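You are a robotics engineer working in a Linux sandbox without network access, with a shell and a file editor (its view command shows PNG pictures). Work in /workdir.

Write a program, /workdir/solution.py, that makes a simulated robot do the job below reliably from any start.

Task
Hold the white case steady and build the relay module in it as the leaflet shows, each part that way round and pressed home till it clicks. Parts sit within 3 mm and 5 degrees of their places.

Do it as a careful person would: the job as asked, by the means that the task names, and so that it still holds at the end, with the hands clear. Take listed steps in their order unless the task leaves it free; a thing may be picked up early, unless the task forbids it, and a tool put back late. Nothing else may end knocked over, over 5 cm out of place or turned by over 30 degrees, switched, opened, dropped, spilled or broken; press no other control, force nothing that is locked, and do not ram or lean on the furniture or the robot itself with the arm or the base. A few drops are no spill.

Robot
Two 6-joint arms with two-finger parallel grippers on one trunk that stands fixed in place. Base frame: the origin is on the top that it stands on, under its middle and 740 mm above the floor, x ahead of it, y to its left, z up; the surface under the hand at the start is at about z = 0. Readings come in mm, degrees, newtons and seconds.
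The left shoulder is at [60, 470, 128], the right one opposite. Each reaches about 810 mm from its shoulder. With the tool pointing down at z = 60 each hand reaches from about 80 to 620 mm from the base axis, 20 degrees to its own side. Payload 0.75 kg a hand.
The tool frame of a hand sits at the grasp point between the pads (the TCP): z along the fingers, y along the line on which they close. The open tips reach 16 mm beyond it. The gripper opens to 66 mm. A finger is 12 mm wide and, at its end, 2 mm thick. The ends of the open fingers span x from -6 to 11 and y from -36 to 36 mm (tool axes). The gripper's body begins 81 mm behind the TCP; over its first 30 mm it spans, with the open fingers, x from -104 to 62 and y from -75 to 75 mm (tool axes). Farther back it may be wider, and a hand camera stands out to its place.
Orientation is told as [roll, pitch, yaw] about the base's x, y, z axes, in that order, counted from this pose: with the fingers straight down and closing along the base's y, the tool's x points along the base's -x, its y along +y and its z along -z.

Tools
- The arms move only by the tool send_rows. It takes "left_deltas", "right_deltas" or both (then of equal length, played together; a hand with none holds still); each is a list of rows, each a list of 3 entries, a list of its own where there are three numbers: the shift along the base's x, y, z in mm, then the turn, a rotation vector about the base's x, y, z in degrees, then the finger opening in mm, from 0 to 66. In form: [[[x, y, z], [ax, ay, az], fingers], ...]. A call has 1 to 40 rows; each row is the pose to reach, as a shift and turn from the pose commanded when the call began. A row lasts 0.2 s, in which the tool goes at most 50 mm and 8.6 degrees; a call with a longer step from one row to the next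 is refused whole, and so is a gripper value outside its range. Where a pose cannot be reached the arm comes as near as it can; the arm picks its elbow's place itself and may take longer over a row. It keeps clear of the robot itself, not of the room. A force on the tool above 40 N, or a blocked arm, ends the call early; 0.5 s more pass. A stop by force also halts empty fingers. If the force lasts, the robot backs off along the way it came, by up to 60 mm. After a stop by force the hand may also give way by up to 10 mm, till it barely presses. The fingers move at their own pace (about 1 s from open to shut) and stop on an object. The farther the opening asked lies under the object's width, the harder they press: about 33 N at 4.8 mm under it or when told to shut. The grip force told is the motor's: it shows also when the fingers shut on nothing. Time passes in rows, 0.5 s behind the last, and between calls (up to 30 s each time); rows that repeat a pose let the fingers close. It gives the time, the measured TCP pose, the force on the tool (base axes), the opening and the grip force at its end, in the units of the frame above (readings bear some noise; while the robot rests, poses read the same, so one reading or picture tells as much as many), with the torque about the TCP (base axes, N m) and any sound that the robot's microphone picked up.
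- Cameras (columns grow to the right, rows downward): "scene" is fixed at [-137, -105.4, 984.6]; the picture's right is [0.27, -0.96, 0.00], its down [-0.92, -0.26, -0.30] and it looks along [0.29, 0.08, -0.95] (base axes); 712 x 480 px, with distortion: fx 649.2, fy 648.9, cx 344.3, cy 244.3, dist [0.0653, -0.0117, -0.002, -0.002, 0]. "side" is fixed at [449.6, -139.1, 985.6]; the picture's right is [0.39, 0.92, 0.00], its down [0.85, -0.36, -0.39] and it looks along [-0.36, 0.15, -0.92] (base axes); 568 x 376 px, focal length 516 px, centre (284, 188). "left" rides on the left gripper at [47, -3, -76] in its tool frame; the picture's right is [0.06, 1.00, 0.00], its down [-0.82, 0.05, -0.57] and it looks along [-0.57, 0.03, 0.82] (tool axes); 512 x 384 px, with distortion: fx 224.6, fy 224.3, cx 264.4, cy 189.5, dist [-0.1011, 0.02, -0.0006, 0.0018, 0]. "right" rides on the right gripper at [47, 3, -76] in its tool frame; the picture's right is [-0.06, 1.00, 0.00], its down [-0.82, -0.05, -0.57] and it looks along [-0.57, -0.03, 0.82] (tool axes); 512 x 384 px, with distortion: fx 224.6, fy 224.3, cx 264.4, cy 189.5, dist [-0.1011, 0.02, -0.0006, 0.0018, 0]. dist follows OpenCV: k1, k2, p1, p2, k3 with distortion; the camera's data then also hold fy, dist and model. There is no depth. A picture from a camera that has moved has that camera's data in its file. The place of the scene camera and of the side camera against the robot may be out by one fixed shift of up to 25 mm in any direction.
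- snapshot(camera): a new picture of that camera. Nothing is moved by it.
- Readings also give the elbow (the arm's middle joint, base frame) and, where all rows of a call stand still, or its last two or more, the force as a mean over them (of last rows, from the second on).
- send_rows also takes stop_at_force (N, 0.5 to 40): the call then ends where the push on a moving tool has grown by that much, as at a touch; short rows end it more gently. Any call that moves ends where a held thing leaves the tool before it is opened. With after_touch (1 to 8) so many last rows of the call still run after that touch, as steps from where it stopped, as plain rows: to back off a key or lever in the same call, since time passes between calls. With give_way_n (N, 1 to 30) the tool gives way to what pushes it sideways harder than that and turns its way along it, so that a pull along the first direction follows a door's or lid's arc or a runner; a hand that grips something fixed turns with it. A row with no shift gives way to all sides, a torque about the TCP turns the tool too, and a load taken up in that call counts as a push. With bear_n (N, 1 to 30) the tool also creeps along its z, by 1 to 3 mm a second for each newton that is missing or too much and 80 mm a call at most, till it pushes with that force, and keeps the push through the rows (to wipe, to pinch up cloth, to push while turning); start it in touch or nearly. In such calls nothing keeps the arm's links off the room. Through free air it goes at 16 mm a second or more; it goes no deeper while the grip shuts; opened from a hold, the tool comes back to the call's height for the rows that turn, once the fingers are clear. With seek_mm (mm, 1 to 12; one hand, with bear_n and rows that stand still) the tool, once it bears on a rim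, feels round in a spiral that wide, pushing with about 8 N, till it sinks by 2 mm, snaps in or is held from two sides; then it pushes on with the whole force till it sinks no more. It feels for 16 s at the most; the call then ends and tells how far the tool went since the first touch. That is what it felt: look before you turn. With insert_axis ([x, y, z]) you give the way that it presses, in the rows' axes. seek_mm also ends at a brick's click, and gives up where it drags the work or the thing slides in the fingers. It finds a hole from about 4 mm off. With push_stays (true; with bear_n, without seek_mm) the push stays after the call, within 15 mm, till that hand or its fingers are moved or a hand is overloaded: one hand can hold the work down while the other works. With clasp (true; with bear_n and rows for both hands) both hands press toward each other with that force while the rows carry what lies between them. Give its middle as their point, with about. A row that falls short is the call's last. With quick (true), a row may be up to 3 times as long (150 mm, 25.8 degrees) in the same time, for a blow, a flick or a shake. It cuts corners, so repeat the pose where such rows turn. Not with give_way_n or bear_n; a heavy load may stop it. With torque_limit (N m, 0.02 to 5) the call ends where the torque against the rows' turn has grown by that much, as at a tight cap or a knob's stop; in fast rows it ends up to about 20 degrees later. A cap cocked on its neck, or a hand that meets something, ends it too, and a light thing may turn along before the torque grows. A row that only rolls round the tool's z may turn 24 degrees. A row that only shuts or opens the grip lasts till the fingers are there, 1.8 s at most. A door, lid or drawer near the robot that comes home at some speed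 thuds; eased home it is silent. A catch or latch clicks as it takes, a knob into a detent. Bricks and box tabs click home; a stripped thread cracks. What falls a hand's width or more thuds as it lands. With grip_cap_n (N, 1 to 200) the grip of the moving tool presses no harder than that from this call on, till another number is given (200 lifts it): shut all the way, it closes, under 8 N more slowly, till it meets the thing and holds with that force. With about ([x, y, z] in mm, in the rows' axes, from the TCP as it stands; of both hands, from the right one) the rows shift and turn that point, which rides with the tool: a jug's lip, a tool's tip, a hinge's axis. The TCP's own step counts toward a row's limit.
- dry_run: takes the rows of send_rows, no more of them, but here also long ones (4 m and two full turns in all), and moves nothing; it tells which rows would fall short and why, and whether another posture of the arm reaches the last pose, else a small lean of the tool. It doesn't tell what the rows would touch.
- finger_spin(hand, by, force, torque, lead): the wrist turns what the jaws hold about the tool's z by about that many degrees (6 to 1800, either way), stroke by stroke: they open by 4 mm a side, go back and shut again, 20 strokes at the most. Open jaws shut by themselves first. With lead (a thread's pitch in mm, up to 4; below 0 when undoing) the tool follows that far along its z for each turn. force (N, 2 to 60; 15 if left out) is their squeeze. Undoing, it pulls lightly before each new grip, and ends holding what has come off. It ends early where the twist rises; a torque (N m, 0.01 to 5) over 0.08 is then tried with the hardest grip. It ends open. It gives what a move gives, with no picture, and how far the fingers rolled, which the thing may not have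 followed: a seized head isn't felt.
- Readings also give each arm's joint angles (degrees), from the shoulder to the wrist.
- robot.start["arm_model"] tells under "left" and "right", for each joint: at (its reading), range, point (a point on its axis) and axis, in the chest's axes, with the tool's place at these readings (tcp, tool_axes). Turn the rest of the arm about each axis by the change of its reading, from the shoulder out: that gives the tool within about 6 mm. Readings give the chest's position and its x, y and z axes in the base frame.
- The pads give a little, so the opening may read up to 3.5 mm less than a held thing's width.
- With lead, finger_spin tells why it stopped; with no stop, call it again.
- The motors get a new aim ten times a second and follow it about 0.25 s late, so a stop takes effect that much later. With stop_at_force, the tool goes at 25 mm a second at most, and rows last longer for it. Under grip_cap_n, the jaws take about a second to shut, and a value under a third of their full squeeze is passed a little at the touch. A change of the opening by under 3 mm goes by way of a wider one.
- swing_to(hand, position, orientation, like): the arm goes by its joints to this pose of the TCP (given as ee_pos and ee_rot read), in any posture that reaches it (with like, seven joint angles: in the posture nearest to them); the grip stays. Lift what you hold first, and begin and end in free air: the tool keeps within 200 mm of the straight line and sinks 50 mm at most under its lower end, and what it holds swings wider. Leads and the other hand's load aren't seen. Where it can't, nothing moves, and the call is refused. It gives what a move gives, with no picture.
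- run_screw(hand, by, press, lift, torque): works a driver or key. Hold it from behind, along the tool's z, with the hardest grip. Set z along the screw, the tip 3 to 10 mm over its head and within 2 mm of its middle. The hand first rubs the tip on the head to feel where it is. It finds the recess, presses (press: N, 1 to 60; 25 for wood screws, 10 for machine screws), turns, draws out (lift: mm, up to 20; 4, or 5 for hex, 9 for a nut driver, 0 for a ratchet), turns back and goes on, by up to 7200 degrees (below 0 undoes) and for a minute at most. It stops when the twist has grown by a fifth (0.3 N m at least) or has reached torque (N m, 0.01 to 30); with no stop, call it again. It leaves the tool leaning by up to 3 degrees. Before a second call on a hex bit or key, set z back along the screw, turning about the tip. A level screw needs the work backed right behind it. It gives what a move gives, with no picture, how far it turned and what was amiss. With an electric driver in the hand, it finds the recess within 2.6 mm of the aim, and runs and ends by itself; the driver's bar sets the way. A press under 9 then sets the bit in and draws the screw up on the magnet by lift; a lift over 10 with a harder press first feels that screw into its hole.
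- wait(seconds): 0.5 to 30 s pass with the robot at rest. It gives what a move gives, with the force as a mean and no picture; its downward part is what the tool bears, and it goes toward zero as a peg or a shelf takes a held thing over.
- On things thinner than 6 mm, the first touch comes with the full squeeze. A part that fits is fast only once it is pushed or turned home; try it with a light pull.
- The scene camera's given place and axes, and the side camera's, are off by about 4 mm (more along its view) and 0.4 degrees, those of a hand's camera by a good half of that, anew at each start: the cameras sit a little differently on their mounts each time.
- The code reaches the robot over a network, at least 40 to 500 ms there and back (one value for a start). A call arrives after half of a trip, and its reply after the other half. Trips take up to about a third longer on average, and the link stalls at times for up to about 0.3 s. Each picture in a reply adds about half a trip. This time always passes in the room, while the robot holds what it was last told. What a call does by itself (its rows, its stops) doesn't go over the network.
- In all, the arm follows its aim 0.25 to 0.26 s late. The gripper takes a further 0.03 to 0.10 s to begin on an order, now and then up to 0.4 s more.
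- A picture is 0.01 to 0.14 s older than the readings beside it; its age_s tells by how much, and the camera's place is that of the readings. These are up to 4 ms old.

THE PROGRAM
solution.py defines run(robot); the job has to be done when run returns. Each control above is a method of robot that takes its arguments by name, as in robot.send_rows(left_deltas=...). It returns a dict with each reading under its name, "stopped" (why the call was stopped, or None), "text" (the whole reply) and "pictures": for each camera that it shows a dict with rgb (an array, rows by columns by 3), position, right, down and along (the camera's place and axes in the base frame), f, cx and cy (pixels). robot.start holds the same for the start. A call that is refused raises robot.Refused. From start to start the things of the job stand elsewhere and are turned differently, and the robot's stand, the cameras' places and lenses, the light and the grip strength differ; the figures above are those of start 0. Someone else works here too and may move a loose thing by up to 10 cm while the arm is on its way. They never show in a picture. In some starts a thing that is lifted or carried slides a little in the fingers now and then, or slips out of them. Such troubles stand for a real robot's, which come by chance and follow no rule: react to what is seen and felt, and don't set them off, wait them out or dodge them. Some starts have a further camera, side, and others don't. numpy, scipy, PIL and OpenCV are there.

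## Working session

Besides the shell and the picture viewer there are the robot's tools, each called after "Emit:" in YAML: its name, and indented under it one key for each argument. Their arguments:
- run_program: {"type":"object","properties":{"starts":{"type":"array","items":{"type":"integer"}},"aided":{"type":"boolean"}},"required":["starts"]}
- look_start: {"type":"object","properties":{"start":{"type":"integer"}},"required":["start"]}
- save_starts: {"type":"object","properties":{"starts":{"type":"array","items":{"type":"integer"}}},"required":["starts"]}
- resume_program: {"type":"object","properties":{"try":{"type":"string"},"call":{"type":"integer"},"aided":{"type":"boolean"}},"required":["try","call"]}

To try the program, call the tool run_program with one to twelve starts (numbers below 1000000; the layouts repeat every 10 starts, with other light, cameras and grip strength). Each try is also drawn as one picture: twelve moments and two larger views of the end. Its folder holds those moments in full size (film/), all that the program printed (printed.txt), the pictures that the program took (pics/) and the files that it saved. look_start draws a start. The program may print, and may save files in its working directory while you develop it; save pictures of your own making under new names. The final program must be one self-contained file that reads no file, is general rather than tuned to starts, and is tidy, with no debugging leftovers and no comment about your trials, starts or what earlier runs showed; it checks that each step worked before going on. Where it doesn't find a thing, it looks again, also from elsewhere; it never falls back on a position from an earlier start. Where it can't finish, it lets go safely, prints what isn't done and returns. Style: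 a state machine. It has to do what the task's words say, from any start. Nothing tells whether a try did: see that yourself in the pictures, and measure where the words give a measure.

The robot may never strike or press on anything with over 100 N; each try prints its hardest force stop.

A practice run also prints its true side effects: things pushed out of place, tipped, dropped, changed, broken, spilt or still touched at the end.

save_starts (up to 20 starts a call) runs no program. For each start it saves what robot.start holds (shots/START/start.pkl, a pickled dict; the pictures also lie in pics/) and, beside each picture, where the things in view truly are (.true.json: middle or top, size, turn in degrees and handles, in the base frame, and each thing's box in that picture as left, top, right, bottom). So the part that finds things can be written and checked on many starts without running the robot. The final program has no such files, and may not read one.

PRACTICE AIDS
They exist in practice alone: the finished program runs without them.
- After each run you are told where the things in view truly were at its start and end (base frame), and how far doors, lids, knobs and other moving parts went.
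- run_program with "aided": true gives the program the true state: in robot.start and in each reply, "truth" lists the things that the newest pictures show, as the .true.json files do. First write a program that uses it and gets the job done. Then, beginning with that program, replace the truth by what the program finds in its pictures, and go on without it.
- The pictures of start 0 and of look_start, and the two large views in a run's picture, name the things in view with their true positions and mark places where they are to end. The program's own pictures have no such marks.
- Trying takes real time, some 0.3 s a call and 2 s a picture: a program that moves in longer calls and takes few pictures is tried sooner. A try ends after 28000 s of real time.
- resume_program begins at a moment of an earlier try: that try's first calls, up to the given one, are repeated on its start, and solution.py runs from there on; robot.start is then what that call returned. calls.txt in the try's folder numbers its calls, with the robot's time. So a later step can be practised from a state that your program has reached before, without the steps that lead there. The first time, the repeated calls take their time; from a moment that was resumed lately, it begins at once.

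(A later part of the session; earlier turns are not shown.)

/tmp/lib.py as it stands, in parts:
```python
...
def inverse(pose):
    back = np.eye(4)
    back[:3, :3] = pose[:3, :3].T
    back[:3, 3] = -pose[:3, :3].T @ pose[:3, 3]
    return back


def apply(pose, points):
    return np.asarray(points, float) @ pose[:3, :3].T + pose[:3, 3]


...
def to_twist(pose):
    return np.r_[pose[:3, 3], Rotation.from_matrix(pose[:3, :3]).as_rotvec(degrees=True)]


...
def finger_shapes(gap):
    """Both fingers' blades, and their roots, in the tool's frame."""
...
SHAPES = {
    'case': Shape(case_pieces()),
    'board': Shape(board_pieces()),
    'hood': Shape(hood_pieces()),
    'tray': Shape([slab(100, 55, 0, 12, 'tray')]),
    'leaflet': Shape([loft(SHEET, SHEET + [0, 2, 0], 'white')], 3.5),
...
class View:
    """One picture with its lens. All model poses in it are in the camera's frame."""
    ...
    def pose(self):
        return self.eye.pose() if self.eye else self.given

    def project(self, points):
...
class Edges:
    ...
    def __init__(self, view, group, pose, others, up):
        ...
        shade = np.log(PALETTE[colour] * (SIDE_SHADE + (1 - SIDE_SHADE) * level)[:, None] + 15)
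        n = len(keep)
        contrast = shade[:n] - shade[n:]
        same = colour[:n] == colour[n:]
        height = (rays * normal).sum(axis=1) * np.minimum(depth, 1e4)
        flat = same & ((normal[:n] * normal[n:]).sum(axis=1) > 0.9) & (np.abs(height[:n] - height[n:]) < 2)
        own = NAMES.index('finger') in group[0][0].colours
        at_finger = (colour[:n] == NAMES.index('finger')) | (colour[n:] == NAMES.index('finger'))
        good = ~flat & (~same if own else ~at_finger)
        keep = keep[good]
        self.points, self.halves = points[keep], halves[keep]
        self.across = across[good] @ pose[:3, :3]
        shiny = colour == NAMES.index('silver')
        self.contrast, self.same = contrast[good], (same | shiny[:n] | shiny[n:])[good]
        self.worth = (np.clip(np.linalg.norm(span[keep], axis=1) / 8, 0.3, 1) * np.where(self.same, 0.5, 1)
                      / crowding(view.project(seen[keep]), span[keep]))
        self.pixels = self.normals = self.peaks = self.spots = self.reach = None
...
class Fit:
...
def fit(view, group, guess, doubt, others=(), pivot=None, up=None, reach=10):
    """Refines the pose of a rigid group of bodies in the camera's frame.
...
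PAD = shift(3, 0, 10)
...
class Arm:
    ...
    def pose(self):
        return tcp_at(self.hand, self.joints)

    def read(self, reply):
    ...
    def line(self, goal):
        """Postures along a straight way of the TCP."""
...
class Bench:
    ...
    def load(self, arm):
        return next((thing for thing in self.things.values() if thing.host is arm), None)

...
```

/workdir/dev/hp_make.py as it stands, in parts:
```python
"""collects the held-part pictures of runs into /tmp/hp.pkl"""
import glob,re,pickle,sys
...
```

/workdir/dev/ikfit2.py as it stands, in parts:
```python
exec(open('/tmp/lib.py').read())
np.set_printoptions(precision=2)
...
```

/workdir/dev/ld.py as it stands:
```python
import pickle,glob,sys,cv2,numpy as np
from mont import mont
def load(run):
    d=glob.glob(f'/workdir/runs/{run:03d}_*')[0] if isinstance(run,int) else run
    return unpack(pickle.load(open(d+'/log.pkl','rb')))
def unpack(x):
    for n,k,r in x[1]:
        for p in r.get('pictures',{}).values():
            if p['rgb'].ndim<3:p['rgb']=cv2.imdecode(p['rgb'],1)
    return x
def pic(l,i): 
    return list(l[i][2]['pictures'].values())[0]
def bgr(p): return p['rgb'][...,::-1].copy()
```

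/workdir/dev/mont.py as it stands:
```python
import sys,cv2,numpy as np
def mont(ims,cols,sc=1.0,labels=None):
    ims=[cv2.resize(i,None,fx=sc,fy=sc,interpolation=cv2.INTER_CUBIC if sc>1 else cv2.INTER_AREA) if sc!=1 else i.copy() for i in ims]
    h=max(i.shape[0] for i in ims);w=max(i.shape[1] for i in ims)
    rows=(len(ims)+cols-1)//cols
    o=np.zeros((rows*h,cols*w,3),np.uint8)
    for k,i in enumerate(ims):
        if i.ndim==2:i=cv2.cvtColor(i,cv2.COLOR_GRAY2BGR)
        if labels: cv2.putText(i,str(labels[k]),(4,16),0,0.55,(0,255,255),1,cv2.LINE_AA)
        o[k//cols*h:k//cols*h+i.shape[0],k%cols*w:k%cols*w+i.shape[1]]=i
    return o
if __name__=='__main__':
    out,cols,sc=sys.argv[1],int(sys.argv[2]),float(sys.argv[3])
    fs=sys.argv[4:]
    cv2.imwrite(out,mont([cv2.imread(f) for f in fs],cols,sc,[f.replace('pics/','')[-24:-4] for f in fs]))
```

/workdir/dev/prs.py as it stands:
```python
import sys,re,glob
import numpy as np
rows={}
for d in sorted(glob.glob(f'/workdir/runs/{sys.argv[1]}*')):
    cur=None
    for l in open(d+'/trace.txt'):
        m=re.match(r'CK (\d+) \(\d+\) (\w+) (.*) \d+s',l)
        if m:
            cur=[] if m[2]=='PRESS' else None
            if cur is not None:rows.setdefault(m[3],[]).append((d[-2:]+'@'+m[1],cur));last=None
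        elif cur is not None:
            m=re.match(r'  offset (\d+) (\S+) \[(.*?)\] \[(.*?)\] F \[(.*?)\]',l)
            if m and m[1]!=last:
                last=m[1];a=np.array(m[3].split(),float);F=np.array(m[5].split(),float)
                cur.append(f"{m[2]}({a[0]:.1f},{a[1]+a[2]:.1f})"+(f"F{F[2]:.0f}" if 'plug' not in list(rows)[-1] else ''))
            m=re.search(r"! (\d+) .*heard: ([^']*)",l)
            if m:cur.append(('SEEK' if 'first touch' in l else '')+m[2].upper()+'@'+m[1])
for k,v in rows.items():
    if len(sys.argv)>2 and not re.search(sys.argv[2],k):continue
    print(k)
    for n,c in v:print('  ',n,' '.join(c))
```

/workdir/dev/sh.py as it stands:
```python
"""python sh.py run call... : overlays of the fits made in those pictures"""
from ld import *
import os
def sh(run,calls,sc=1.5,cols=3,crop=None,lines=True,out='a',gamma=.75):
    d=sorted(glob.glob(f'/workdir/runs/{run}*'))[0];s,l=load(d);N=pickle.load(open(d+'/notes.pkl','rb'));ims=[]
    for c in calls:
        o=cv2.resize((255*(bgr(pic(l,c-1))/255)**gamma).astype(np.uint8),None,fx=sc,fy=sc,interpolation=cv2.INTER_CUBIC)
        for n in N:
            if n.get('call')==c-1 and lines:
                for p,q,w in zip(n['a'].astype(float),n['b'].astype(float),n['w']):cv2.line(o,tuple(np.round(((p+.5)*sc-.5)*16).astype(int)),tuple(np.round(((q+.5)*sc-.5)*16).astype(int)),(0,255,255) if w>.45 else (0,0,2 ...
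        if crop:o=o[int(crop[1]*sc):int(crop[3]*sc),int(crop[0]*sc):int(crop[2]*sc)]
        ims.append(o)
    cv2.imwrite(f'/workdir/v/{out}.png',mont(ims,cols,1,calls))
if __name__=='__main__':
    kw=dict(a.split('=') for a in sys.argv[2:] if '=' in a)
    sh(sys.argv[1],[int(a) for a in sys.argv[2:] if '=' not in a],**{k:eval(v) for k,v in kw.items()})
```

```bash
cd /workdir/dev; cat > hp.py <<'E'
import pickle,cv2,sys
src=open('/tmp/lib.py').read().replace("good = ~flat & (~same if own else ~at_finger)","good = ~flat & (~same if own else ~at_finger | (ALLOW & ~same))")
ALLOW=False
exec(src)
from mont import mont
D=pickle.load(open('/tmp/hp.pkl','rb'))
def view_of(p):
    v=View({**p['pic'],'rgb':cv2.imdecode(p['pic']['rgb'],1)})
    v.fingers=[(s,inverse(p['mount'])) for s in finger_shapes(p['gap'])];return v
def refit(p,doubt,reach,allow=True,guess=None,v=None):
    global ALLOW
    ALLOW=allow;v=v or view_of(p);g=p['guess'] if guess is None else guess
    pivot=inverse(p['mount']@g)@PAD
    f=fit(v,[(SHAPES[p['kind']],np.eye(4))],g,doubt,(),pivot,inverse(v.given)[:3,2],reach);f.edges=Fit.last;f.v=v
    f.tw=to_twist(inverse(p['guess']@pivot)@f.pose@pivot);f.foot=(inverse(p['guess'])@f.pose)[:3,3];return f
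def draw(f,sc=4,crop=(205,105,325,205),gamma=.75):
    v=f.v;o=cv2.resize((255*(v.rgb[...,::-1]/255)**gamma).astype(np.uint8),None,fx=sc,fy=sc,interpolation=cv2.INTER_CUBIC);e=f.edges
    a=v.project(apply(f.pose,e.points-e.halves*.5));b=v.project(apply(f.pose,e.points+e.halves*.5))
    for p,q,w in zip(a,b,e.weight):cv2.line(o,tuple(np.round(((p+.5)*sc-.5)*16).astype(int)),tuple(np.round(((q+.5)*sc-.5)*16).astype(int)),(0,255,255) if w>.45 else (0,0,255),1,cv2.LINE_AA,4)
    c=v.project(apply(f.pose,SHAPES_MID(f)))
    x0,y0=int(c[0]-60),int(c[1]-55)
    return o[y0*sc:(y0+100)*sc,x0*sc:(x0+120)*sc]
def SHAPES_MID(f):return f.edges.points.mean(axis=0)
E
cat > q.py <<'E'
exec(open('hp.py').read())
ims=[];lab=[]
for d in D:
    if d['kind'] in('orange','blue') and d['run'][:3]=='046':
        F=[refit(p,[2,.5,3,.5,3,.5],7) for p in d['pics'][::2]]
        print(d['run'],d['ck'],d['kind'][:3],'F' if d['fresh'] else '-','ok ' if d['ok'] else 'BAD',d['seek'],' | '.join(f"{f.support:.2f} {f.tw[[0,2,4]]} ft {f.foot}" for f in F))
        if d['run'].endswith('73') and d['ck']>150:ims+=[draw(f) for f in F];lab+=[d['ck']]*len(F)
cv2.imwrite('/workdir/v/a.png',mont(ims,4,1,lab))
E
timeout 500 python q.py
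```

```text
046_start70 125 ora F ok  [(-0.3, -0.2, -5.2)] 0.91 [ 0.  -1.  -1.9] ft [-0.2  0.1  0.8] | 0.78 [ 0.4 -1.2  1.1] ft [ 1.5 -0.1  0.8]
046_start70 154 blu F ok  [] 0.89 [-0.5 -0.6 -1. ] ft [-0.5  0.1  0.7] | 0.82 [ 0.6 -0.8 -0.9] ft [ 0.6 -0.1  0.4]
046_start70 180 blu F ok  [] 0.91 [-0.9  1.1 -0.9] ft [-1.6  0.  -0.7] | 0.66 [ 0.3  0.  -0.9] ft [-0.1  0.  -0.1]
046_start70 212 ora F ok  [(-0.2, -0.1, -5.3)] 0.95 [-0.5  1.2 -0.1] ft [ 0.5 -0.1 -1.2] | 0.79 [-1.8  1.6 -2.8] ft [ 2.9  0.1 -1.5]
046_start71 132 ora F BAD [] 0.95 [-0.6  0.4 -1.2] ft [-1.3  0.1  0. ] | 0.80 [ 0.4  0.2 -4.7] ft [-1.9  0.  -0.2]
046_start71 189 ora F ok  [] 0.92 [-0.1  0.1 -0.2] ft [-0.2  0.1 -0. ] | 0.86 [ 0.1 -0.1  4.8] ft [2.1 0.1 0.1]
046_start71 255 blu F BAD [] 0.90 [-0.1 -0.8  0.2] ft [0.3 0.  0.8] | 0.89 [ 0.4 -0.5  5.1] ft [ 2.5 -0.2  0.4]
046_start71 287 blu - BAD [] 0.84 [ 0.1  0.2 -0.7] ft [-0.2 -0.  -0.2] | 0.87 [-0.3  0.6 -1.4] ft [-1.   0.  -0.4]
046_start71 324 blu - ok  [(0.0, 0.5, -5.2)] 0.84 [-0.3  0.1  0.6] ft [-0.   0.2  0. ] | 0.89 [ 0.1 -0.  -2.5] ft [-0.8 -0.   0. ]
046_start71 350 blu F ok  [] 0.95 [-0.3  0.9 -1.2] ft [-1.  -0.  -0.8] | 0.82 [-0.3  1.1  2.5] ft [ 0.4 -0.  -0.9]
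046_start71 375 ora F ok  [] 0.82 [-1.5  2.7 -0.1] ft [-2.3 -0.  -2.1] | 0.86 [-0.8  1.9 -4.2] ft [-3.3  0.2 -1.4]
046_start72 83 ora F ok  [] 0.93 [ 0.5  2.5 -2.4] ft [-1.3  0.1 -2.5] | 0.90 [ 0.1 -0.6  2.7] ft [ 1.8 -0.1  0.6]
046_start72 118 blu F ok  [] 0.97 [-0.2  0.5 -1.1] ft [-0.7  0.  -0.4] | 0.86 [-0.4  0.8  2. ] ft [ 0.1  0.  -0.8]
046_start72 144 blu F ok  [(0.1, 0.3, -3.3)] 0.91 [-1.9  3.2 -0.4] ft [-2.3  0.1 -3. ] | 0.75 [-1.1  2.7  2.1] ft [-0.6  0.2 -2.7]
046_start72 171 ora F ok  [] 0.90 [-1.8  3.2 -0.3] ft [-2.2  0.2 -3. ] | 0.81 [-1.3  2.1  0.9] ft [-1.1  0.2 -2. ]
046_start73 113 ora F ok  [] 0.94 [-0.8  2.1 -0.1] ft [-1.4 -0.1 -1.8] | 0.91 [-0.5  0.7  4.5] ft [ 1.2  0.2 -0.5]
046_start73 136 blu F ok  [(-0.5, 0.1, -5.5)] 0.77 [-0.9  0.1 -1.1] ft [-1.3 -0.1  0. ] | 0.67 [-0.5  1.1  5. ] ft [ 1.1  0.1 -0.8]
046_start73 164 blu F ok  [] 0.83 [-1.9  3.4 -1.1] ft [-2.7 -0.2 -3.2] | 0.76 [-0.7  2.7  1.3] ft [-0.4  0.2 -2.7]
046_start73 187 ora F BAD [(0.2, -3.1, 0.3)] 0.87 [-2.2  4.2 -1.4] ft [-2.7 -0.2 -4.2] | 0.84 [-1.4  2.7  2.2] ft [-0.4  0.1 -2.8]
046_start73 206 ora - BAD [(-3.7, -2.3, 0.1)] 0.76 [-0.1 -0.7 -0.3] ft [-0.2  0.2  0.7]
046_start73 267 ora - BAD [(0.5, 3.3, -2.4)] 0.89 [ 0.3 -0.9  2.7] ft [1.6 0.2 0.8] | 0.87 [ 0.9 -2.1  5.6] ft [3.4 0.1 2.1]
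046_start74 104 ora F ok  [] 0.92 [-0.3  0.1 -0.7] ft [-0.6 -0.1  0. ] | 0.85 [ 0.1 -0.   3.3] ft [1.4 0.1 0. ]
046_start74 130 blu F ok  [] 0.96 [ 0.2 -0.5 -0.8] ft [ 0.  -0.1  0.5] | 0.77 [-0.2  0.3  3.2] ft [ 1.   0.1 -0.2]
046_start74 155 blu F ok  [] 0.81 [-1.4  2.1 -1.3] ft [-2. -0. -2.] | 0.83 [-0.7  2.   2.2] ft [-0.1  0.2 -1.9]
046_start74 186 ora F ok  [] 0.92 [-0.6  0.7 -0.1] ft [ 0.6  0.1 -0.7] | 0.88 [-1.1  1.2 -2. ] ft [ 1.9  0.3 -1.2]
046_start75 92 ora F ok  [] 0.88 [-0.3  0.  -2.5] ft [-1.3  0.1  0.1] | 0.92 [ 0.5 -1.1  3.1] ft [ 2.3 -0.1  0.8]
046_start75 121 blu F ok  [] 0.93 [-0.6  1.1 -0.6] ft [-1.   0.1 -1. ] | 0.91 [-0.3  0.2  4.3] ft [ 1.3  0.1 -0.2]
046_start75 149 blu F ok  [] 0.78 [-0.9  2.7 -1.5] ft [-1.8  0.2 -2.6] | 0.76 [0.1 1.7 1.8] ft [ 0.6  0.3 -1.7]
046_start75 176 ora F ok  [] 0.87 [-0.3  2.6 -1.1] ft [-1.   0.2 -2.5] | 0.78 [-0.7  1.3 -2.4] ft [-1.8 -0.  -1.2]
046_start76 89 ora F ok  [(-0.2, 0.1, -5.5)] 0.84 [-0.9  1.8 -2.6] ft [-2.7  0.  -1.3] | 0.81 [-0.4  0.4  2.6] ft [ 0.6  0.1 -0.2]
046_start76 117 blu F ok  [(-0.5, 0.3, -5.4)] 0.92 [-0.1  0.8 -1.2] ft [-0.8  0.  -0.7] | 0.78 [-0.3  0.4  1.5] ft [ 0.2  0.  -0.2]
046_start76 158 blu F ok  [] 0.88 [ 0.4  4.7 -2.3] ft [-1.9  0.1 -4.7] | 0.83 [-0.7  2.6  7.8] ft [ 1.5  0.2 -1.4]
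046_start76 191 ora F ok  [] 0.86 [-1.4  3.6 -1.7] ft [-2.7 -0.1 -3.2] | 0.84 [-1.3  2.3  2.5] ft [-0.6  0.3 -2. ]
046_start77 129 ora F ok  [] 0.84 [-0.1  0.3 -1.9] ft [-1.1  0.  -0.2] | 0.86 [0.  0.1 4.3] ft [ 1.9  0.  -0. ]
046_start77 156 blu F ok  [] 0.94 [-0.6  1.1  0.5] ft [-0.7  0.1 -1. ] | 0.86 [0.1 0.3 3.6] ft [ 1.3  0.  -0.3]
046_start77 185 blu F ok  [(-0.2, 0.0, -5.4)] 0.79 [-1.6  2.7  0.2] ft [-1.8  0.  -2.5] | 0.85 [-0.2  2.2 -0.1] ft [-0.5  0.2 -2.1]
046_start77 215 ora F ok  [(-0.1, 0.2, -4.1)] 0.87 [-1.9  3.3 -0.5] ft [-2.4 -0.  -3.1] | 0.81 [-1.1  2.2  2.5] ft [-0.2  0.3 -2.1]
046_start78 92 ora F ok  [(0.6, 0.2, -4.5)] 0.96 [-0.3  0.5 -1.5] ft [-1.1  0.1 -0.3] | 0.90 [-0.1 -0.3  4.4] ft [1.9 0.1 0.4]
046_start78 116 blu F ok  [] 0.94 [-0.3  0.7 -0.9] ft [-0.9 -0.  -0.5] | 0.80 [-0.3  0.2  3.4] ft [ 1.   0.1 -0. ]
046_start78 146 blu F ok  [] 0.92 [-0.4  1.3 -1.4] ft [-1.3 -0.2 -1.1] | 0.74 [-0.4  1.2  5.4] ft [ 1.4  0.  -0.9]
046_start78 170 ora F ok  [(-0.3, 0.4, -3.2)] 0.86 [-1.1  2.7 -2. ] ft [-2.5 -0.  -2.4] | 0.81 [-1.1  1.9  4.5] ft [ 0.5  0.1 -1.7]
046_start79 98 ora F ok  [(0.0, 0.3, -5.0)] 0.93 [-0.3 -0.2 -2. ] ft [-0.9 -0.3  0.4] | 0.73 [ 0.5 -1.4  2.4] ft [2.3 0.1 0.8]
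046_start79 133 blu F ok  [(0.4, 0.3, -5.2)] 0.95 [-0.6 -0.2 -1.5] ft [-1.1 -0.1  0.4] | 0.75 [ 0.1 -0.5  2.2] ft [ 1.2 -0.1  0.4]
046_start79 162 blu F ok  [(0.2, 0.0, -5.3)] 0.92 [-0.5  0.6 -2. ] ft [-1.4  0.1 -0.3] | 0.65 [ 0.4 -1.1  2.6] ft [ 1.8 -0.1  0.8]
046_start79 191 ora F ok  [(-0.4, 0.2, -1.2)] 0.89 [-1.2  2.8 -1. ] ft [ 1.7  0.  -2.8] | 0.88 [-0.7  0.9 -7.6] ft [ 4.5  0.1 -0.3]
```

```bash
cd /workdir/dev; python prs.py 046 "orange relay 1|blue relay" | cut -c1-120; grep -h "see .* \(tray\|relay\)" ../runs/046_start7[237]/trace.txt | grep -v "\[-*0\.[0-2]* *-*0\.[0-2]* *-*0\.[0-2]* " | head -60
```

```text
orange relay 1
   70@125 8.8(-0.1,-0.1)F-2 4.1(-1.3,0.5)F9 SEEKSNAP@128
   71@132 8.7(-0.4,0.6)
   71@189 8.5(0.4,-0.2) 2.8(0.2,-0.3) SNAP@192
   72@83 7.6(0.1,0.2) 1.7(-0.8,0.3) 1.1(-0.9,0.4) SNAP@87
   73@113 7.8(0.2,-0.2) 2.7(-0.0,0.5) SNAP@116
   74@104 8.3(0.0,-0.6) 2.7(-0.6,0.2) SNAP@107
   75@92 8.5(0.3,0.0) 2.1(-0.9,-0.3) 0.9(-0.8,-0.4) SNAP@96
   76@89 8.2(-0.2,0.0) 4.8(-0.7,0.9) SEEKSNAP@92
   77@129 7.9(-0.3,0.3) 1.5(-1.2,-0.2) 1.2(-1.3,-0.4) SNAP@133
   78@92 7.3(0.1,0.2) 3.9(-0.6,-0.7) SEEKSNAP@95
   79@98 9.5(-0.9,0.0) 4.1(-1.9,-0.8) SEEKSNAP@101
blue relay 1
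   70@154 8.6(-0.4,0.5)F-1 2.6(-1.1,0.1)F13 SNAP@157
   71@255 7.5(-0.2,-0.4) 2.8(-0.9,0.5)
   71@287 8.2(0.1,0.7)
   71@324 8.2(0.4,-0.3) 4.3(-1.3,0.3) SEEKSNAP@327
   72@118 7.4(0.5,0.1) 2.6(-0.3,-0.4) 2.4(-0.3,-0.5) SNAP@122
   73@136 8.4(-0.1,0.0) 4.4(-2.1,0.1) SEEKSNAP@139
   74@130 9.1(0.1,-0.3) 2.7(-0.6,-0.4) SNAP@133
   75@121 8.3(0.3,-0.1) 2.8(-0.9,0.3) SNAP@124
   76@117 8.6(-0.2,0.3) 4.5(-0.4,1.0) SEEKSNAP@120
   77@156 7.4(-0.4,-0.4) 3.0(0.1,-0.1) 1.5(-0.2,-0.4) SNAP@160
   78@116 8.4(-0.4,-0.2) 2.9(-1.0,0.1) SNAP@119
   79@133 8.3(-0.0,-0.2) 4.5(-0.8,-0.8) SEEKSNAP@136
blue relay 2
   70@180 8.7(-0.4,-0.2)F-3 3.5(-0.6,0.1)F10 2.2(-0.7,0.3)F13 SNAP@184
   71@350 7.5(0.3,-0.3) 3.0(0.1,0.0) SNAP@353
   72@144 7.9(0.2,-0.1) 4.4(0.0,1.0) SEEKSNAP@147
   73@164 7.8(0.2,0.1) 3.3(-0.6,0.0) SNAP@167
   74@155 7.2(-0.2,0.1) 2.7(-0.3,0.0) SNAP@158
   75@149 8.5(0.0,-0.4) 3.2(-1.1,0.4) SNAP@152
   76@158 3.2(-0.3,-0.3)
   77@185 7.6(0.4,-0.2) 4.7(-0.0,-1.4) SEEKSNAP@188
   78@146 8.5(0.1,-0.2) SNAP@148
   79@162 8.2(-0.0,-0.5) 5.2(-0.7,-1.0) SEEKSNAP@165
   see 72 tray sup 0.76 n 266 [-0.1 -0.2  0.3 -0.1  0.1 -0.1] tilt 0.5 z -0.8
   see 77 orange relay 1 sup 0.91 n 42 [ 0.   0.  -1.9  0.   0.3  0. ] tilt 0.4 z 48.4
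   see 79 orange relay 1 sup 0.92 n 44 [-1.6  0.2 -5.7  0.  -0.1  0. ] tilt 0.4 z 58.1
   see 81 orange relay 1 sup 0.86 n 44 [ 0.   0.   0.   0.  -0.1 -0. ] tilt 0.7 z 26.1
   see 83 orange relay 1 sup 0.79 n 44 [ 0.1 -0.  -0.  -0.  -0.1 -0. ] tilt 0.4 z 20.5
   see 91 orange relay 1 sup 0.89 n 46 [ 0.3 -0.2 -0.7 -0.2  1.  -0. ] tilt 1.3 z 11.6
   see 96 tray sup 0.74 n 249 [-0.4 -0.7 -0.3 -0.8  0.2  0.3] tilt 0.6 z -0.8
   see 96 blue relay 1 sup 0.98 n 46 [-0.3 -0.  -0.2 -0.   0.  -0. ] tilt 0.6 z 4.0
   see 104 blue relay 1 sup 0.97 n 37 [-0.2  0.  -0.3 -0.   0.4 -0. ] tilt 0.2 z 51.9
   see 118 blue relay 1 sup 0.83 n 36 [ 0.1 -0.  -0.  -0.   0.  -0. ] tilt 0.2 z 19.4
   see 126 blue relay 1 sup 0.98 n 46 [ 0.1 -0.3 -0.2 -0.   0.5  0.1] tilt 0.9 z 11.5
   see 132 tray sup 0.77 n 286 [-0.1  0.3 -0.8 -0.6  0.  -0.2] tilt 2.5 z 0.8
   see 132 blue relay 2 sup 0.92 n 36 [ 0.5 -0.8 -2.2 -0.   0.  -0.1] tilt 2.5 z 5.3
   see 138 blue relay 2 sup 0.86 n 36 [-1.  -0.  -0.9 -0.   0.7 -0. ] tilt 2.0 z 51.5
   see 140 blue relay 2 sup 0.73 n 36 [ 0.1 -0.  -0.1 -0.   0.  -0. ] tilt 0.2 z 57.5
   see 144 blue relay 2 sup 0.63 n 36 [ 0. -0. -0. -0. -0. -0.] tilt 0.9 z 19.3
   see 151 blue relay 2 sup 0.98 n 46 [-0.   0.4  0.3 -0.   0.3  0. ] tilt 0.4 z 12.0
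   see 159 tray sup 0.83 n 345 [-0.1  0.1 -0.7 -0.  -0.  -0.2] tilt 2.3 z 0.9
   see 159 orange relay 2 sup 0.89 n 36 [ 0.  -0.6 -2.9 -0.  -0.  -0.1] tilt 2.3 z 5.8
   see 165 orange relay 2 sup 0.82 n 38 [-0.8 -0.1 -1.  -0.   0.5 -0. ] tilt 2.2 z 52.8
   see 167 orange relay 2 sup 0.13 n 38 [ 0.1  0.  -0.  -0.  -0.  -0. ] tilt 0.7 z 55.0
   see 167 orange relay 2 sup 0.79 n 40 [-0.8  0.  -4.1  0.  -0.5 -0. ] tilt 1.1 z 50.9
   see 178 orange relay 2 sup 0.95 n 41 [ 0.3 -0.   0.2  0.1  0.3  0. ] tilt 0.6 z 12.0
   see 182 tray sup 0.90 n 221 [-1.   0.4 -0.8 -0.1  0.7 -0.1] tilt 1.6 z -0.3
   see 216 tray sup 0.83 n 222 [-0.3 -0.2 -0.5 -0.1  0.6 -0.1] tilt 1.7 z -0.5
   see 238 tray sup 0.94 n 121 [-0.6  0.5 -0.9 -0.1  0.4  0.1] tilt 2.2 z 0.5
   see 333 tray sup 0.75 n 254 [-0.1 -0.8 -0.3 -0.7  0.1  0.2] tilt 1.2 z -0.3
   see 98 tray sup 0.69 n 238 [ 0.3 -0.6  0.2 -0.   0.5 -0.1] tilt 0.9 z 1.4
   see 103 orange relay 1 sup 0.92 n 41 [-0.5 -0.2 -0.8 -0.1  0.4 -0. ] tilt 1.7 z 54.6
   see 105 orange relay 1 sup 0.86 n 40 [ 0. -0. -0.  0. -0. -0.] tilt 0.5 z 55.9
   see 107 orange relay 1 sup 0.79 n 40 [ 0.1 -0.  -0.1 -0.   0.  -0. ] tilt 0.6 z 25.7
   see 111 orange relay 1 sup 0.76 n 40 [ 0.1  0.  -0.1  0.   0.  -0. ] tilt 0.7 z 21.4
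   see 113 orange relay 1 sup 0.76 n 40 [ 0.1  0.  -0.1  0.  -0.   0. ] tilt 0.7 z 20.6
   see 120 orange relay 1 sup 0.91 n 46 [ 0.3  0.1 -0.6  0.   0.9  0.2] tilt 1.1 z 12.4
   see 124 tray sup 0.68 n 229 [ 0.1 -0.8 -0.4 -0.3 -0.  -0.1] tilt 1.8 z 2.1
   see 124 blue relay 1 sup 0.99 n 38 [-0.4 -0.3 -0.8 -0.   0.  -0.1] tilt 1.7 z 7.1
   see 130 blue relay 1 sup 0.76 n 39 [-0.7 -0.2  0.4 -0.2  0.7 -0.2] tilt 2.1 z 56.7
   see 134 blue relay 1 sup 0.71 n 38 [ 0. -0. -0. -0.  0. -0.] tilt 0.6 z 30.1
   see 136 blue relay 1 sup 0.58 n 38 [ 0.1 -0.  -0.  -0.  -0.  -0. ] tilt 0.5 z 20.8
   see 143 blue relay 1 sup 0.97 n 46 [ 0.1 -0.2  0.4 -0.  -0.3  0.1] tilt 0.4 z 13.5
   see 148 tray sup 0.69 n 287 [ 0.  -0.5 -0.4 -0.7 -0.5 -0.1] tilt 3.1 z 4.6
   see 148 blue relay 2 sup 0.93 n 36 [ 0.3 -1.1 -2.9 -0.  -0.  -0.2] tilt 3.1 z 8.8
   see 157 blue relay 2 sup 0.82 n 38 [-0.9 -0.2 -1.  -0.1  1.3 -0.1] tilt 2.9 z 57.6
   see 159 blue relay 2 sup 0.75 n 38 [ 0.  -0.  -0.1 -0.   0.1 -0. ] tilt 0.4 z 60.1
   see 161 blue relay 2 sup 0.70 n 38 [ 0.  -0.  -0.1 -0.   0.  -0. ] tilt 0.6 z 24.3
   see 164 blue relay 2 sup 0.70 n 38 [ 0.1 -0.  -0.1 -0.   0.  -0. ] tilt 0.7 z 20.1
   see 171 blue relay 2 sup 0.99 n 46 [ 0.1  0.3 -0.1 -0.1  0.2  0.1] tilt 0.3 z 12.9
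   see 175 tray sup 0.74 n 339 [-0.  -1.  -0.4 -0.5 -0.  -0.1] tilt 3.2 z 4.9
   see 175 orange relay 2 sup 0.86 n 36 [ 0.4 -0.8 -3.  -0.   0.  -0.2] tilt 3.2 z 10.3
   see 181 orange relay 2 sup 0.68 n 38 [-0.6 -0.1 -1.  -0.   1.1 -0. ] tilt 3.2 z 57.6
   see 199 orange relay 2 sup 0.55 n 38 [ 0.2  0.  -0.1 -0.  -0.  -0. ] tilt 0.5 z 63.6
   see 199 orange relay 2 sup 0.79 n 40 [-0.6  0.1 -4.   0.  -7.9 -0. ] tilt 8.0 z 59.9
   see 233 orange relay 2 sup 0.93 n 36 [-2.3 -0.   0.7 -0.  10.6  0. ] tilt 9.9 z 50.2
   see 253 orange relay 2 sup 0.82 n 36 [ 0.1  0.   0.  -0.  -0.1 -0. ] tilt 1.6 z 48.2
   see 286 orange relay 2 sup 0.34 n 35 [-0.3 -0.   0.1 -0.  -0.  -0. ] tilt 0.4 z 55.5
   see 286 orange relay 2 sup 0.63 n 22 [-0.5  0.   1.   0.   0.4  0.1] tilt 0.8 z 56.3
   see 115 tray sup 0.76 n 236 [ 0.1 -0.3  0.5  0.   0.1 -0.1] tilt 0.6 z 0.1
   see 115 orange relay 1 sup 0.98 n 46 [-0.4 -0.  -0.3 -0.   0.  -0. ] tilt 0.6 z 4.5
   see 123 orange relay 1 sup 0.90 n 41 [-0.6 -0.  -0.3 -0.   0.3 -0. ] tilt 0.4 z 51.7
   see 127 orange relay 1 sup 0.79 n 42 [ 0.  0. -0.  0. -0.  0.] tilt 0.6 z 27.9
```

```bash
cd /workdir/dev; timeout 200 python sh.py 046_start73 173 175 sc=3.6 cols=2 "crop=(120,0,390,260)" && echo ok
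```

```text
ok
```

View /workdir/v/a.png

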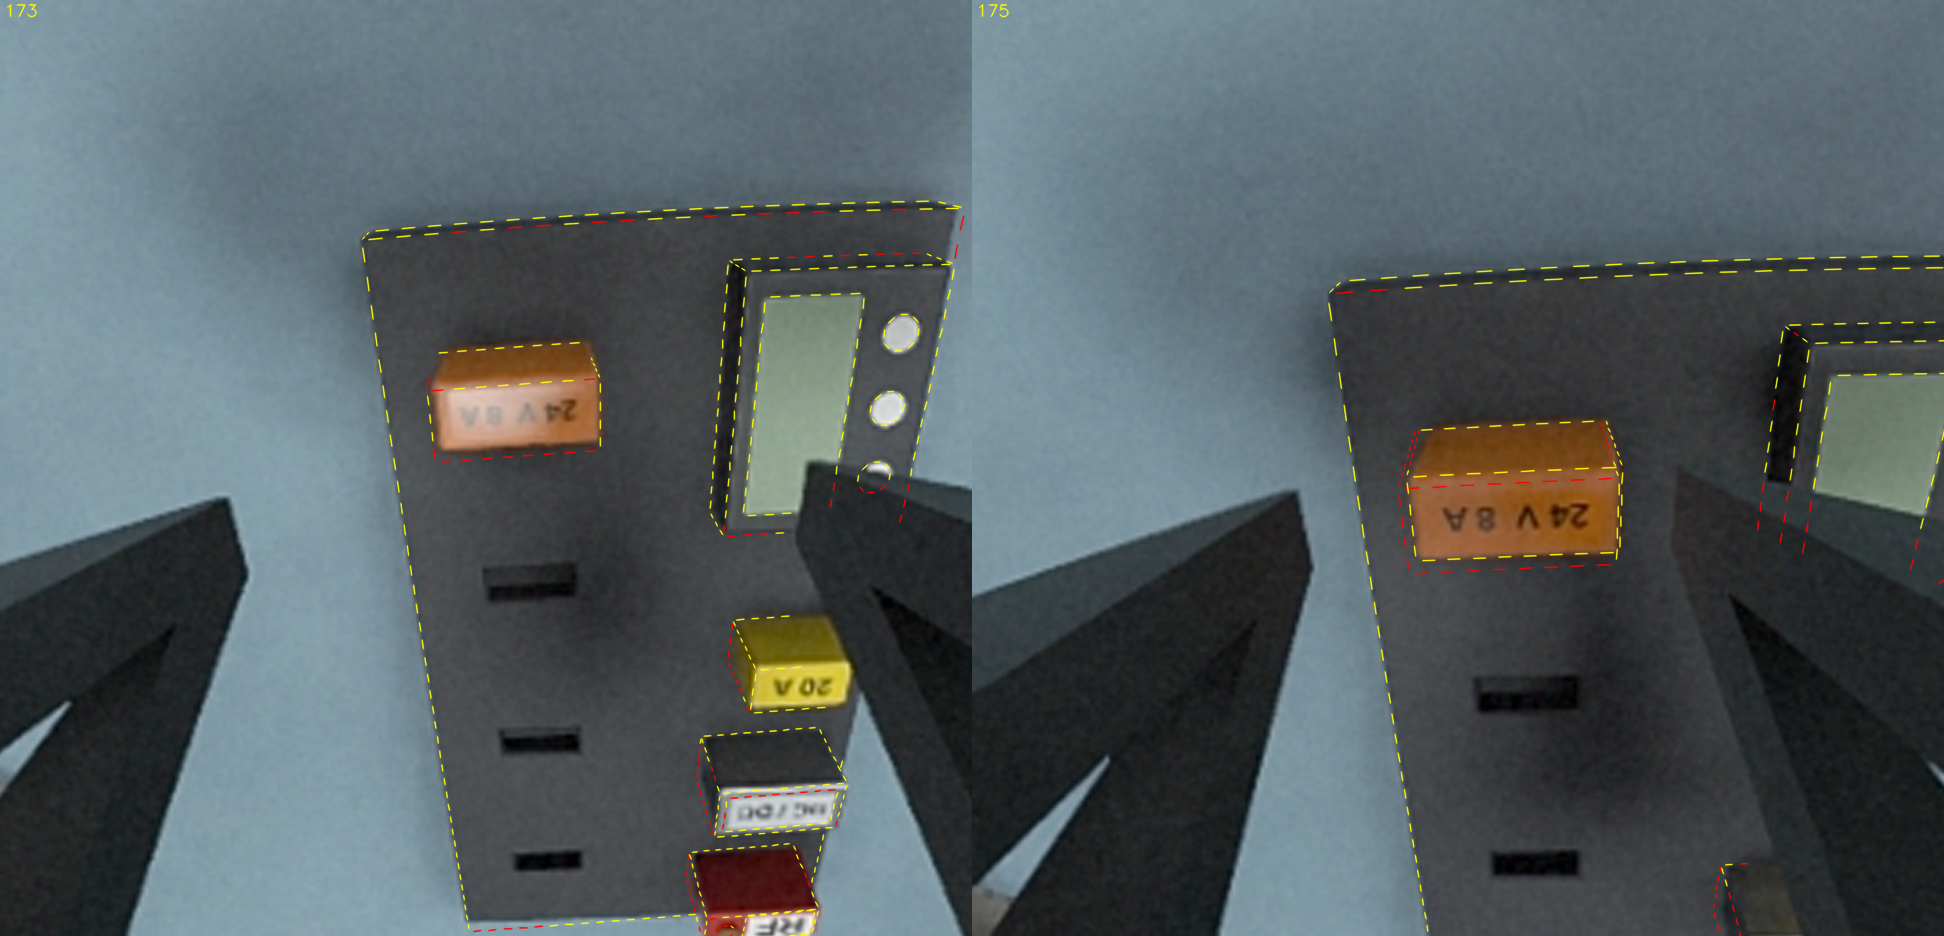

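```bash
cd /workdir; python - <<'E'
import json,glob
for s in (0,3,13):
    f=sorted(glob.glob(f'shots/{s}/pics/*scene.true.json'))[0]
    T=json.load(open(f))
    T=T if isinstance(T,list) else T.get('things',T)
    for t in T:print(s,{k:v for k,v in t.items() if k not in('box',)})
    print()
E
```

```text
0 {'name': 'white module case', 'centre': [167.0, 38.0, 7.0], 'size': [204.0, 92.0, 14.0], 'yaw': -64.0, 'tilt': 0, 'foot_top_z': [0.0, 14.0]}
0 {'name': 'green relay board', 'centre': [55.0, 281.0, 28.0], 'size': [153.0, 85.0, 32.0], 'yaw': -89.0, 'tilt': 0, 'foot_top_z': [12.0, 44.0]}
0 {'name': 'orange relay', 'centre': [203.0, -155.0, 21.0], 'size': [13.0, 29.0, 32.0], 'yaw': -76.0, 'tilt': 0, 'foot_top_z': [5.0, 37.0]}
0 {'name': 'blue relay', 'centre': [226.0, -248.0, 21.0], 'size': [13.0, 29.0, 32.0], 'yaw': -76.0, 'tilt': 0, 'foot_top_z': [5.0, 37.0]}
0 {'name': 'blue relay', 'centre': [215.0, -201.0, 21.0], 'size': [13.0, 29.0, 32.0], 'yaw': -76.0, 'tilt': 0, 'foot_top_z': [5.0, 37.0]}
0 {'name': 'orange relay', 'centre': [238.0, -295.0, 21.0], 'size': [13.0, 29.0, 32.0], 'yaw': -76.0, 'tilt': 0, 'foot_top_z': [5.0, 37.0]}
0 {'name': 'silver converter module', 'centre': [155.0, -208.0, 20.0], 'size': [16.0, 32.0, 29.0], 'yaw': -76.0, 'tilt': 0, 'foot_top_z': [5.0, 34.0]}
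0 {'name': 'red radio module', 'centre': [144.0, -165.0, 22.0], 'size': [13.0, 32.0, 34.0], 'yaw': -76.0, 'tilt': 0, 'foot_top_z': [5.0, 39.0]}
0 {'name': 'yellow fuse', 'centre': [164.0, -245.0, 19.0], 'size': [12.0, 22.0, 28.0], 'yaw': -76.0, 'tilt': 0, 'foot_top_z': [5.0, 33.0]}
0 {'name': 'grey module hood', 'centre': [224.0, 262.0, 24.0], 'size': [153.0, 56.0, 48.0], 'yaw': -103.0, 'tilt': 0, 'foot_top_z': [0.0, 48.0]}
0 {'name': 'black display', 'centre': [178.0, -303.0, 15.0], 'size': [52.0, 38.0, 20.0], 'yaw': -76.0, 'tilt': 0, 'foot_top_z': [5.0, 25.0]}
0 {'name': 'green terminal plug', 'centre': [-67.0, -113.0, 7.0], 'size': [22.0, 13.0, 26.0], 'yaw': -80.0, 'tilt': 90, 'foot_top_z': [0.0, 13.0]}
0 {'name': 'green terminal plug', 'centre': [64.0, -202.0, 7.0], 'size': [22.0, 13.0, 26.0], 'yaw': -64.0, 'tilt': 90, 'foot_top_z': [0.0, 13.0]}
0 {'name': 'green terminal plug', 'centre': [-2.0, -259.0, 7.0], 'size': [22.0, 13.0, 26.0], 'yaw': 53.0, 'tilt': 90, 'foot_top_z': [0.0, 13.0]}
0 {'name': 'green terminal plug', 'centre': [-30.0, -343.0, 7.0], 'size': [22.0, 13.0, 26.0], 'yaw': 121.0, 'tilt': 90, 'foot_top_z': [0.0, 13.0]}
0 {'name': 'leaflet', 'centre': [384.0, 120.0, 133.0], 'size': [420.0, 193.0, 265.0], 'yaw': -90.0, 'tilt': 0, 'foot_top_z': [0.0, 265.0]}

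3 {'name': 'white module case', 'centre': [194.0, 22.0, 7.0], 'size': [204.0, 92.0, 14.0], 'yaw': -101.0, 'tilt': 0, 'foot_top_z': [0.0, 14.0]}
3 {'name': 'green relay board', 'centre': [45.0, 249.0, 28.0], 'size': [153.0, 85.0, 32.0], 'yaw': -95.0, 'tilt': 0, 'foot_top_z': [12.0, 44.0]}
3 {'name': 'orange relay', 'centre': [246.0, -148.0, 21.0], 'size': [13.0, 29.0, 32.0], 'yaw': -68.0, 'tilt': 0, 'foot_top_z': [5.0, 37.0]}
3 {'name': 'blue relay', 'centre': [282.0, -238.0, 21.0], 'size': [13.0, 29.0, 32.0], 'yaw': -68.0, 'tilt': 0, 'foot_top_z': [5.0, 37.0]}
3 {'name': 'blue relay', 'centre': [264.0, -193.0, 21.0], 'size': [13.0, 29.0, 32.0], 'yaw': -68.0, 'tilt': 0, 'foot_top_z': [5.0, 37.0]}
3 {'name': 'orange relay', 'centre': [300.0, -282.0, 21.0], 'size': [13.0, 29.0, 32.0], 'yaw': -68.0, 'tilt': 0, 'foot_top_z': [5.0, 37.0]}
3 {'name': 'silver converter module', 'centre': [205.0, -208.0, 20.0], 'size': [16.0, 32.0, 29.0], 'yaw': -68.0, 'tilt': 0, 'foot_top_z': [5.0, 34.0]}
3 {'name': 'red radio module', 'centre': [189.0, -167.0, 22.0], 'size': [13.0, 32.0, 34.0], 'yaw': -68.0, 'tilt': 0, 'foot_top_z': [5.0, 39.0]}
3 {'name': 'yellow fuse', 'centre': [220.0, -243.0, 19.0], 'size': [12.0, 22.0, 28.0], 'yaw': -68.0, 'tilt': 0, 'foot_top_z': [5.0, 33.0]}
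3 {'name': 'grey module hood', 'centre': [197.0, 290.0, 24.0], 'size': [153.0, 56.0, 48.0], 'yaw': -122.0, 'tilt': 0, 'foot_top_z': [0.0, 48.0]}
3 {'name': 'black display', 'centre': [242.0, -299.0, 15.0], 'size': [52.0, 38.0, 20.0], 'yaw': -68.0, 'tilt': 0, 'foot_top_z': [5.0, 25.0]}
3 {'name': 'green terminal plug', 'centre': [96.0, -48.0, 7.0], 'size': [22.0, 13.0, 26.0], 'yaw': -71.0, 'tilt': 90, 'foot_top_z': [0.0, 13.0]}
3 {'name': 'green terminal plug', 'centre': [64.0, -191.0, 7.0], 'size': [22.0, 13.0, 26.0], 'yaw': -108.0, 'tilt': 90, 'foot_top_z': [0.0, 13.0]}
3 {'name': 'green terminal plug', 'centre': [26.0, -252.0, 7.0], 'size': [22.0, 13.0, 26.0], 'yaw': 74.0, 'tilt': 90, 'foot_top_z': [0.0, 13.0]}
3 {'name': 'green terminal plug', 'centre': [122.0, -367.0, 7.0], 'size': [22.0, 13.0, 26.0], 'yaw': 80.0, 'tilt': 90, 'foot_top_z': [0.0, 13.0]}
3 {'name': 'leaflet', 'centre': [491.0, 94.0, 133.0], 'size': [420.0, 193.0, 265.0], 'yaw': -93.0, 'tilt': 0, 'foot_top_z': [0.0, 265.0]}

13 {'name': 'white module case', 'centre': [194.0, 22.0, 7.0], 'size': [204.0, 92.0, 14.0], 'yaw': -101.0, 'tilt': 0, 'foot_top_z': [0.0, 14.0]}
13 {'name': 'green relay board', 'centre': [45.0, 249.0, 28.0], 'size': [153.0, 85.0, 32.0], 'yaw': -95.0, 'tilt': 0, 'foot_top_z': [12.0, 44.0]}
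13 {'name': 'orange relay', 'centre': [246.0, -148.0, 21.0], 'size': [13.0, 29.0, 32.0], 'yaw': -68.0, 'tilt': 0, 'foot_top_z': [5.0, 37.0]}
13 {'name': 'blue relay', 'centre': [282.0, -238.0, 21.0], 'size': [13.0, 29.0, 32.0], 'yaw': -68.0, 'tilt': 0, 'foot_top_z': [5.0, 37.0]}
13 {'name': 'blue relay', 'centre': [264.0, -193.0, 21.0], 'size': [13.0, 29.0, 32.0], 'yaw': -68.0, 'tilt': 0, 'foot_top_z': [5.0, 37.0]}
13 {'name': 'orange relay', 'centre': [300.0, -282.0, 21.0], 'size': [13.0, 29.0, 32.0], 'yaw': -68.0, 'tilt': 0, 'foot_top_z': [5.0, 37.0]}
13 {'name': 'silver converter module', 'centre': [205.0, -208.0, 20.0], 'size': [16.0, 32.0, 29.0], 'yaw': -68.0, 'tilt': 0, 'foot_top_z': [5.0, 34.0]}
13 {'name': 'red radio module', 'centre': [189.0, -167.0, 22.0], 'size': [13.0, 32.0, 34.0], 'yaw': -68.0, 'tilt': 0, 'foot_top_z': [5.0, 39.0]}
13 {'name': 'yellow fuse', 'centre': [220.0, -243.0, 19.0], 'size': [12.0, 22.0, 28.0], 'yaw': -68.0, 'tilt': 0, 'foot_top_z': [5.0, 33.0]}
13 {'name': 'grey module hood', 'centre': [197.0, 290.0, 24.0], 'size': [153.0, 56.0, 48.0], 'yaw': -122.0, 'tilt': 0, 'foot_top_z': [0.0, 48.0]}
13 {'name': 'black display', 'centre': [242.0, -299.0, 15.0], 'size': [52.0, 38.0, 20.0], 'yaw': -68.0, 'tilt': 0, 'foot_top_z': [5.0, 25.0]}
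13 {'name': 'green terminal plug', 'centre': [96.0, -48.0, 7.0], 'size': [22.0, 13.0, 26.0], 'yaw': -71.0, 'tilt': 90, 'foot_top_z': [0.0, 13.0]}
13 {'name': 'green terminal plug', 'centre': [64.0, -191.0, 7.0], 'size': [22.0, 13.0, 26.0], 'yaw': -108.0, 'tilt': 90, 'foot_top_z': [0.0, 13.0]}
13 {'name': 'green terminal plug', 'centre': [26.0, -252.0, 7.0], 'size': [22.0, 13.0, 26.0], 'yaw': 74.0, 'tilt': 90, 'foot_top_z': [0.0, 13.0]}
13 {'name': 'green terminal plug', 'centre': [122.0, -367.0, 7.0], 'size': [22.0, 13.0, 26.0], 'yaw': 80.0, 'tilt': 90, 'foot_top_z': [0.0, 13.0]}
13 {'name': 'leaflet', 'centre': [491.0, 94.0, 133.0], 'size': [420.0, 193.0, 265.0], 'yaw': -93.0, 'tilt': 0, 'foot_top_z': [0.0, 265.0]}
```

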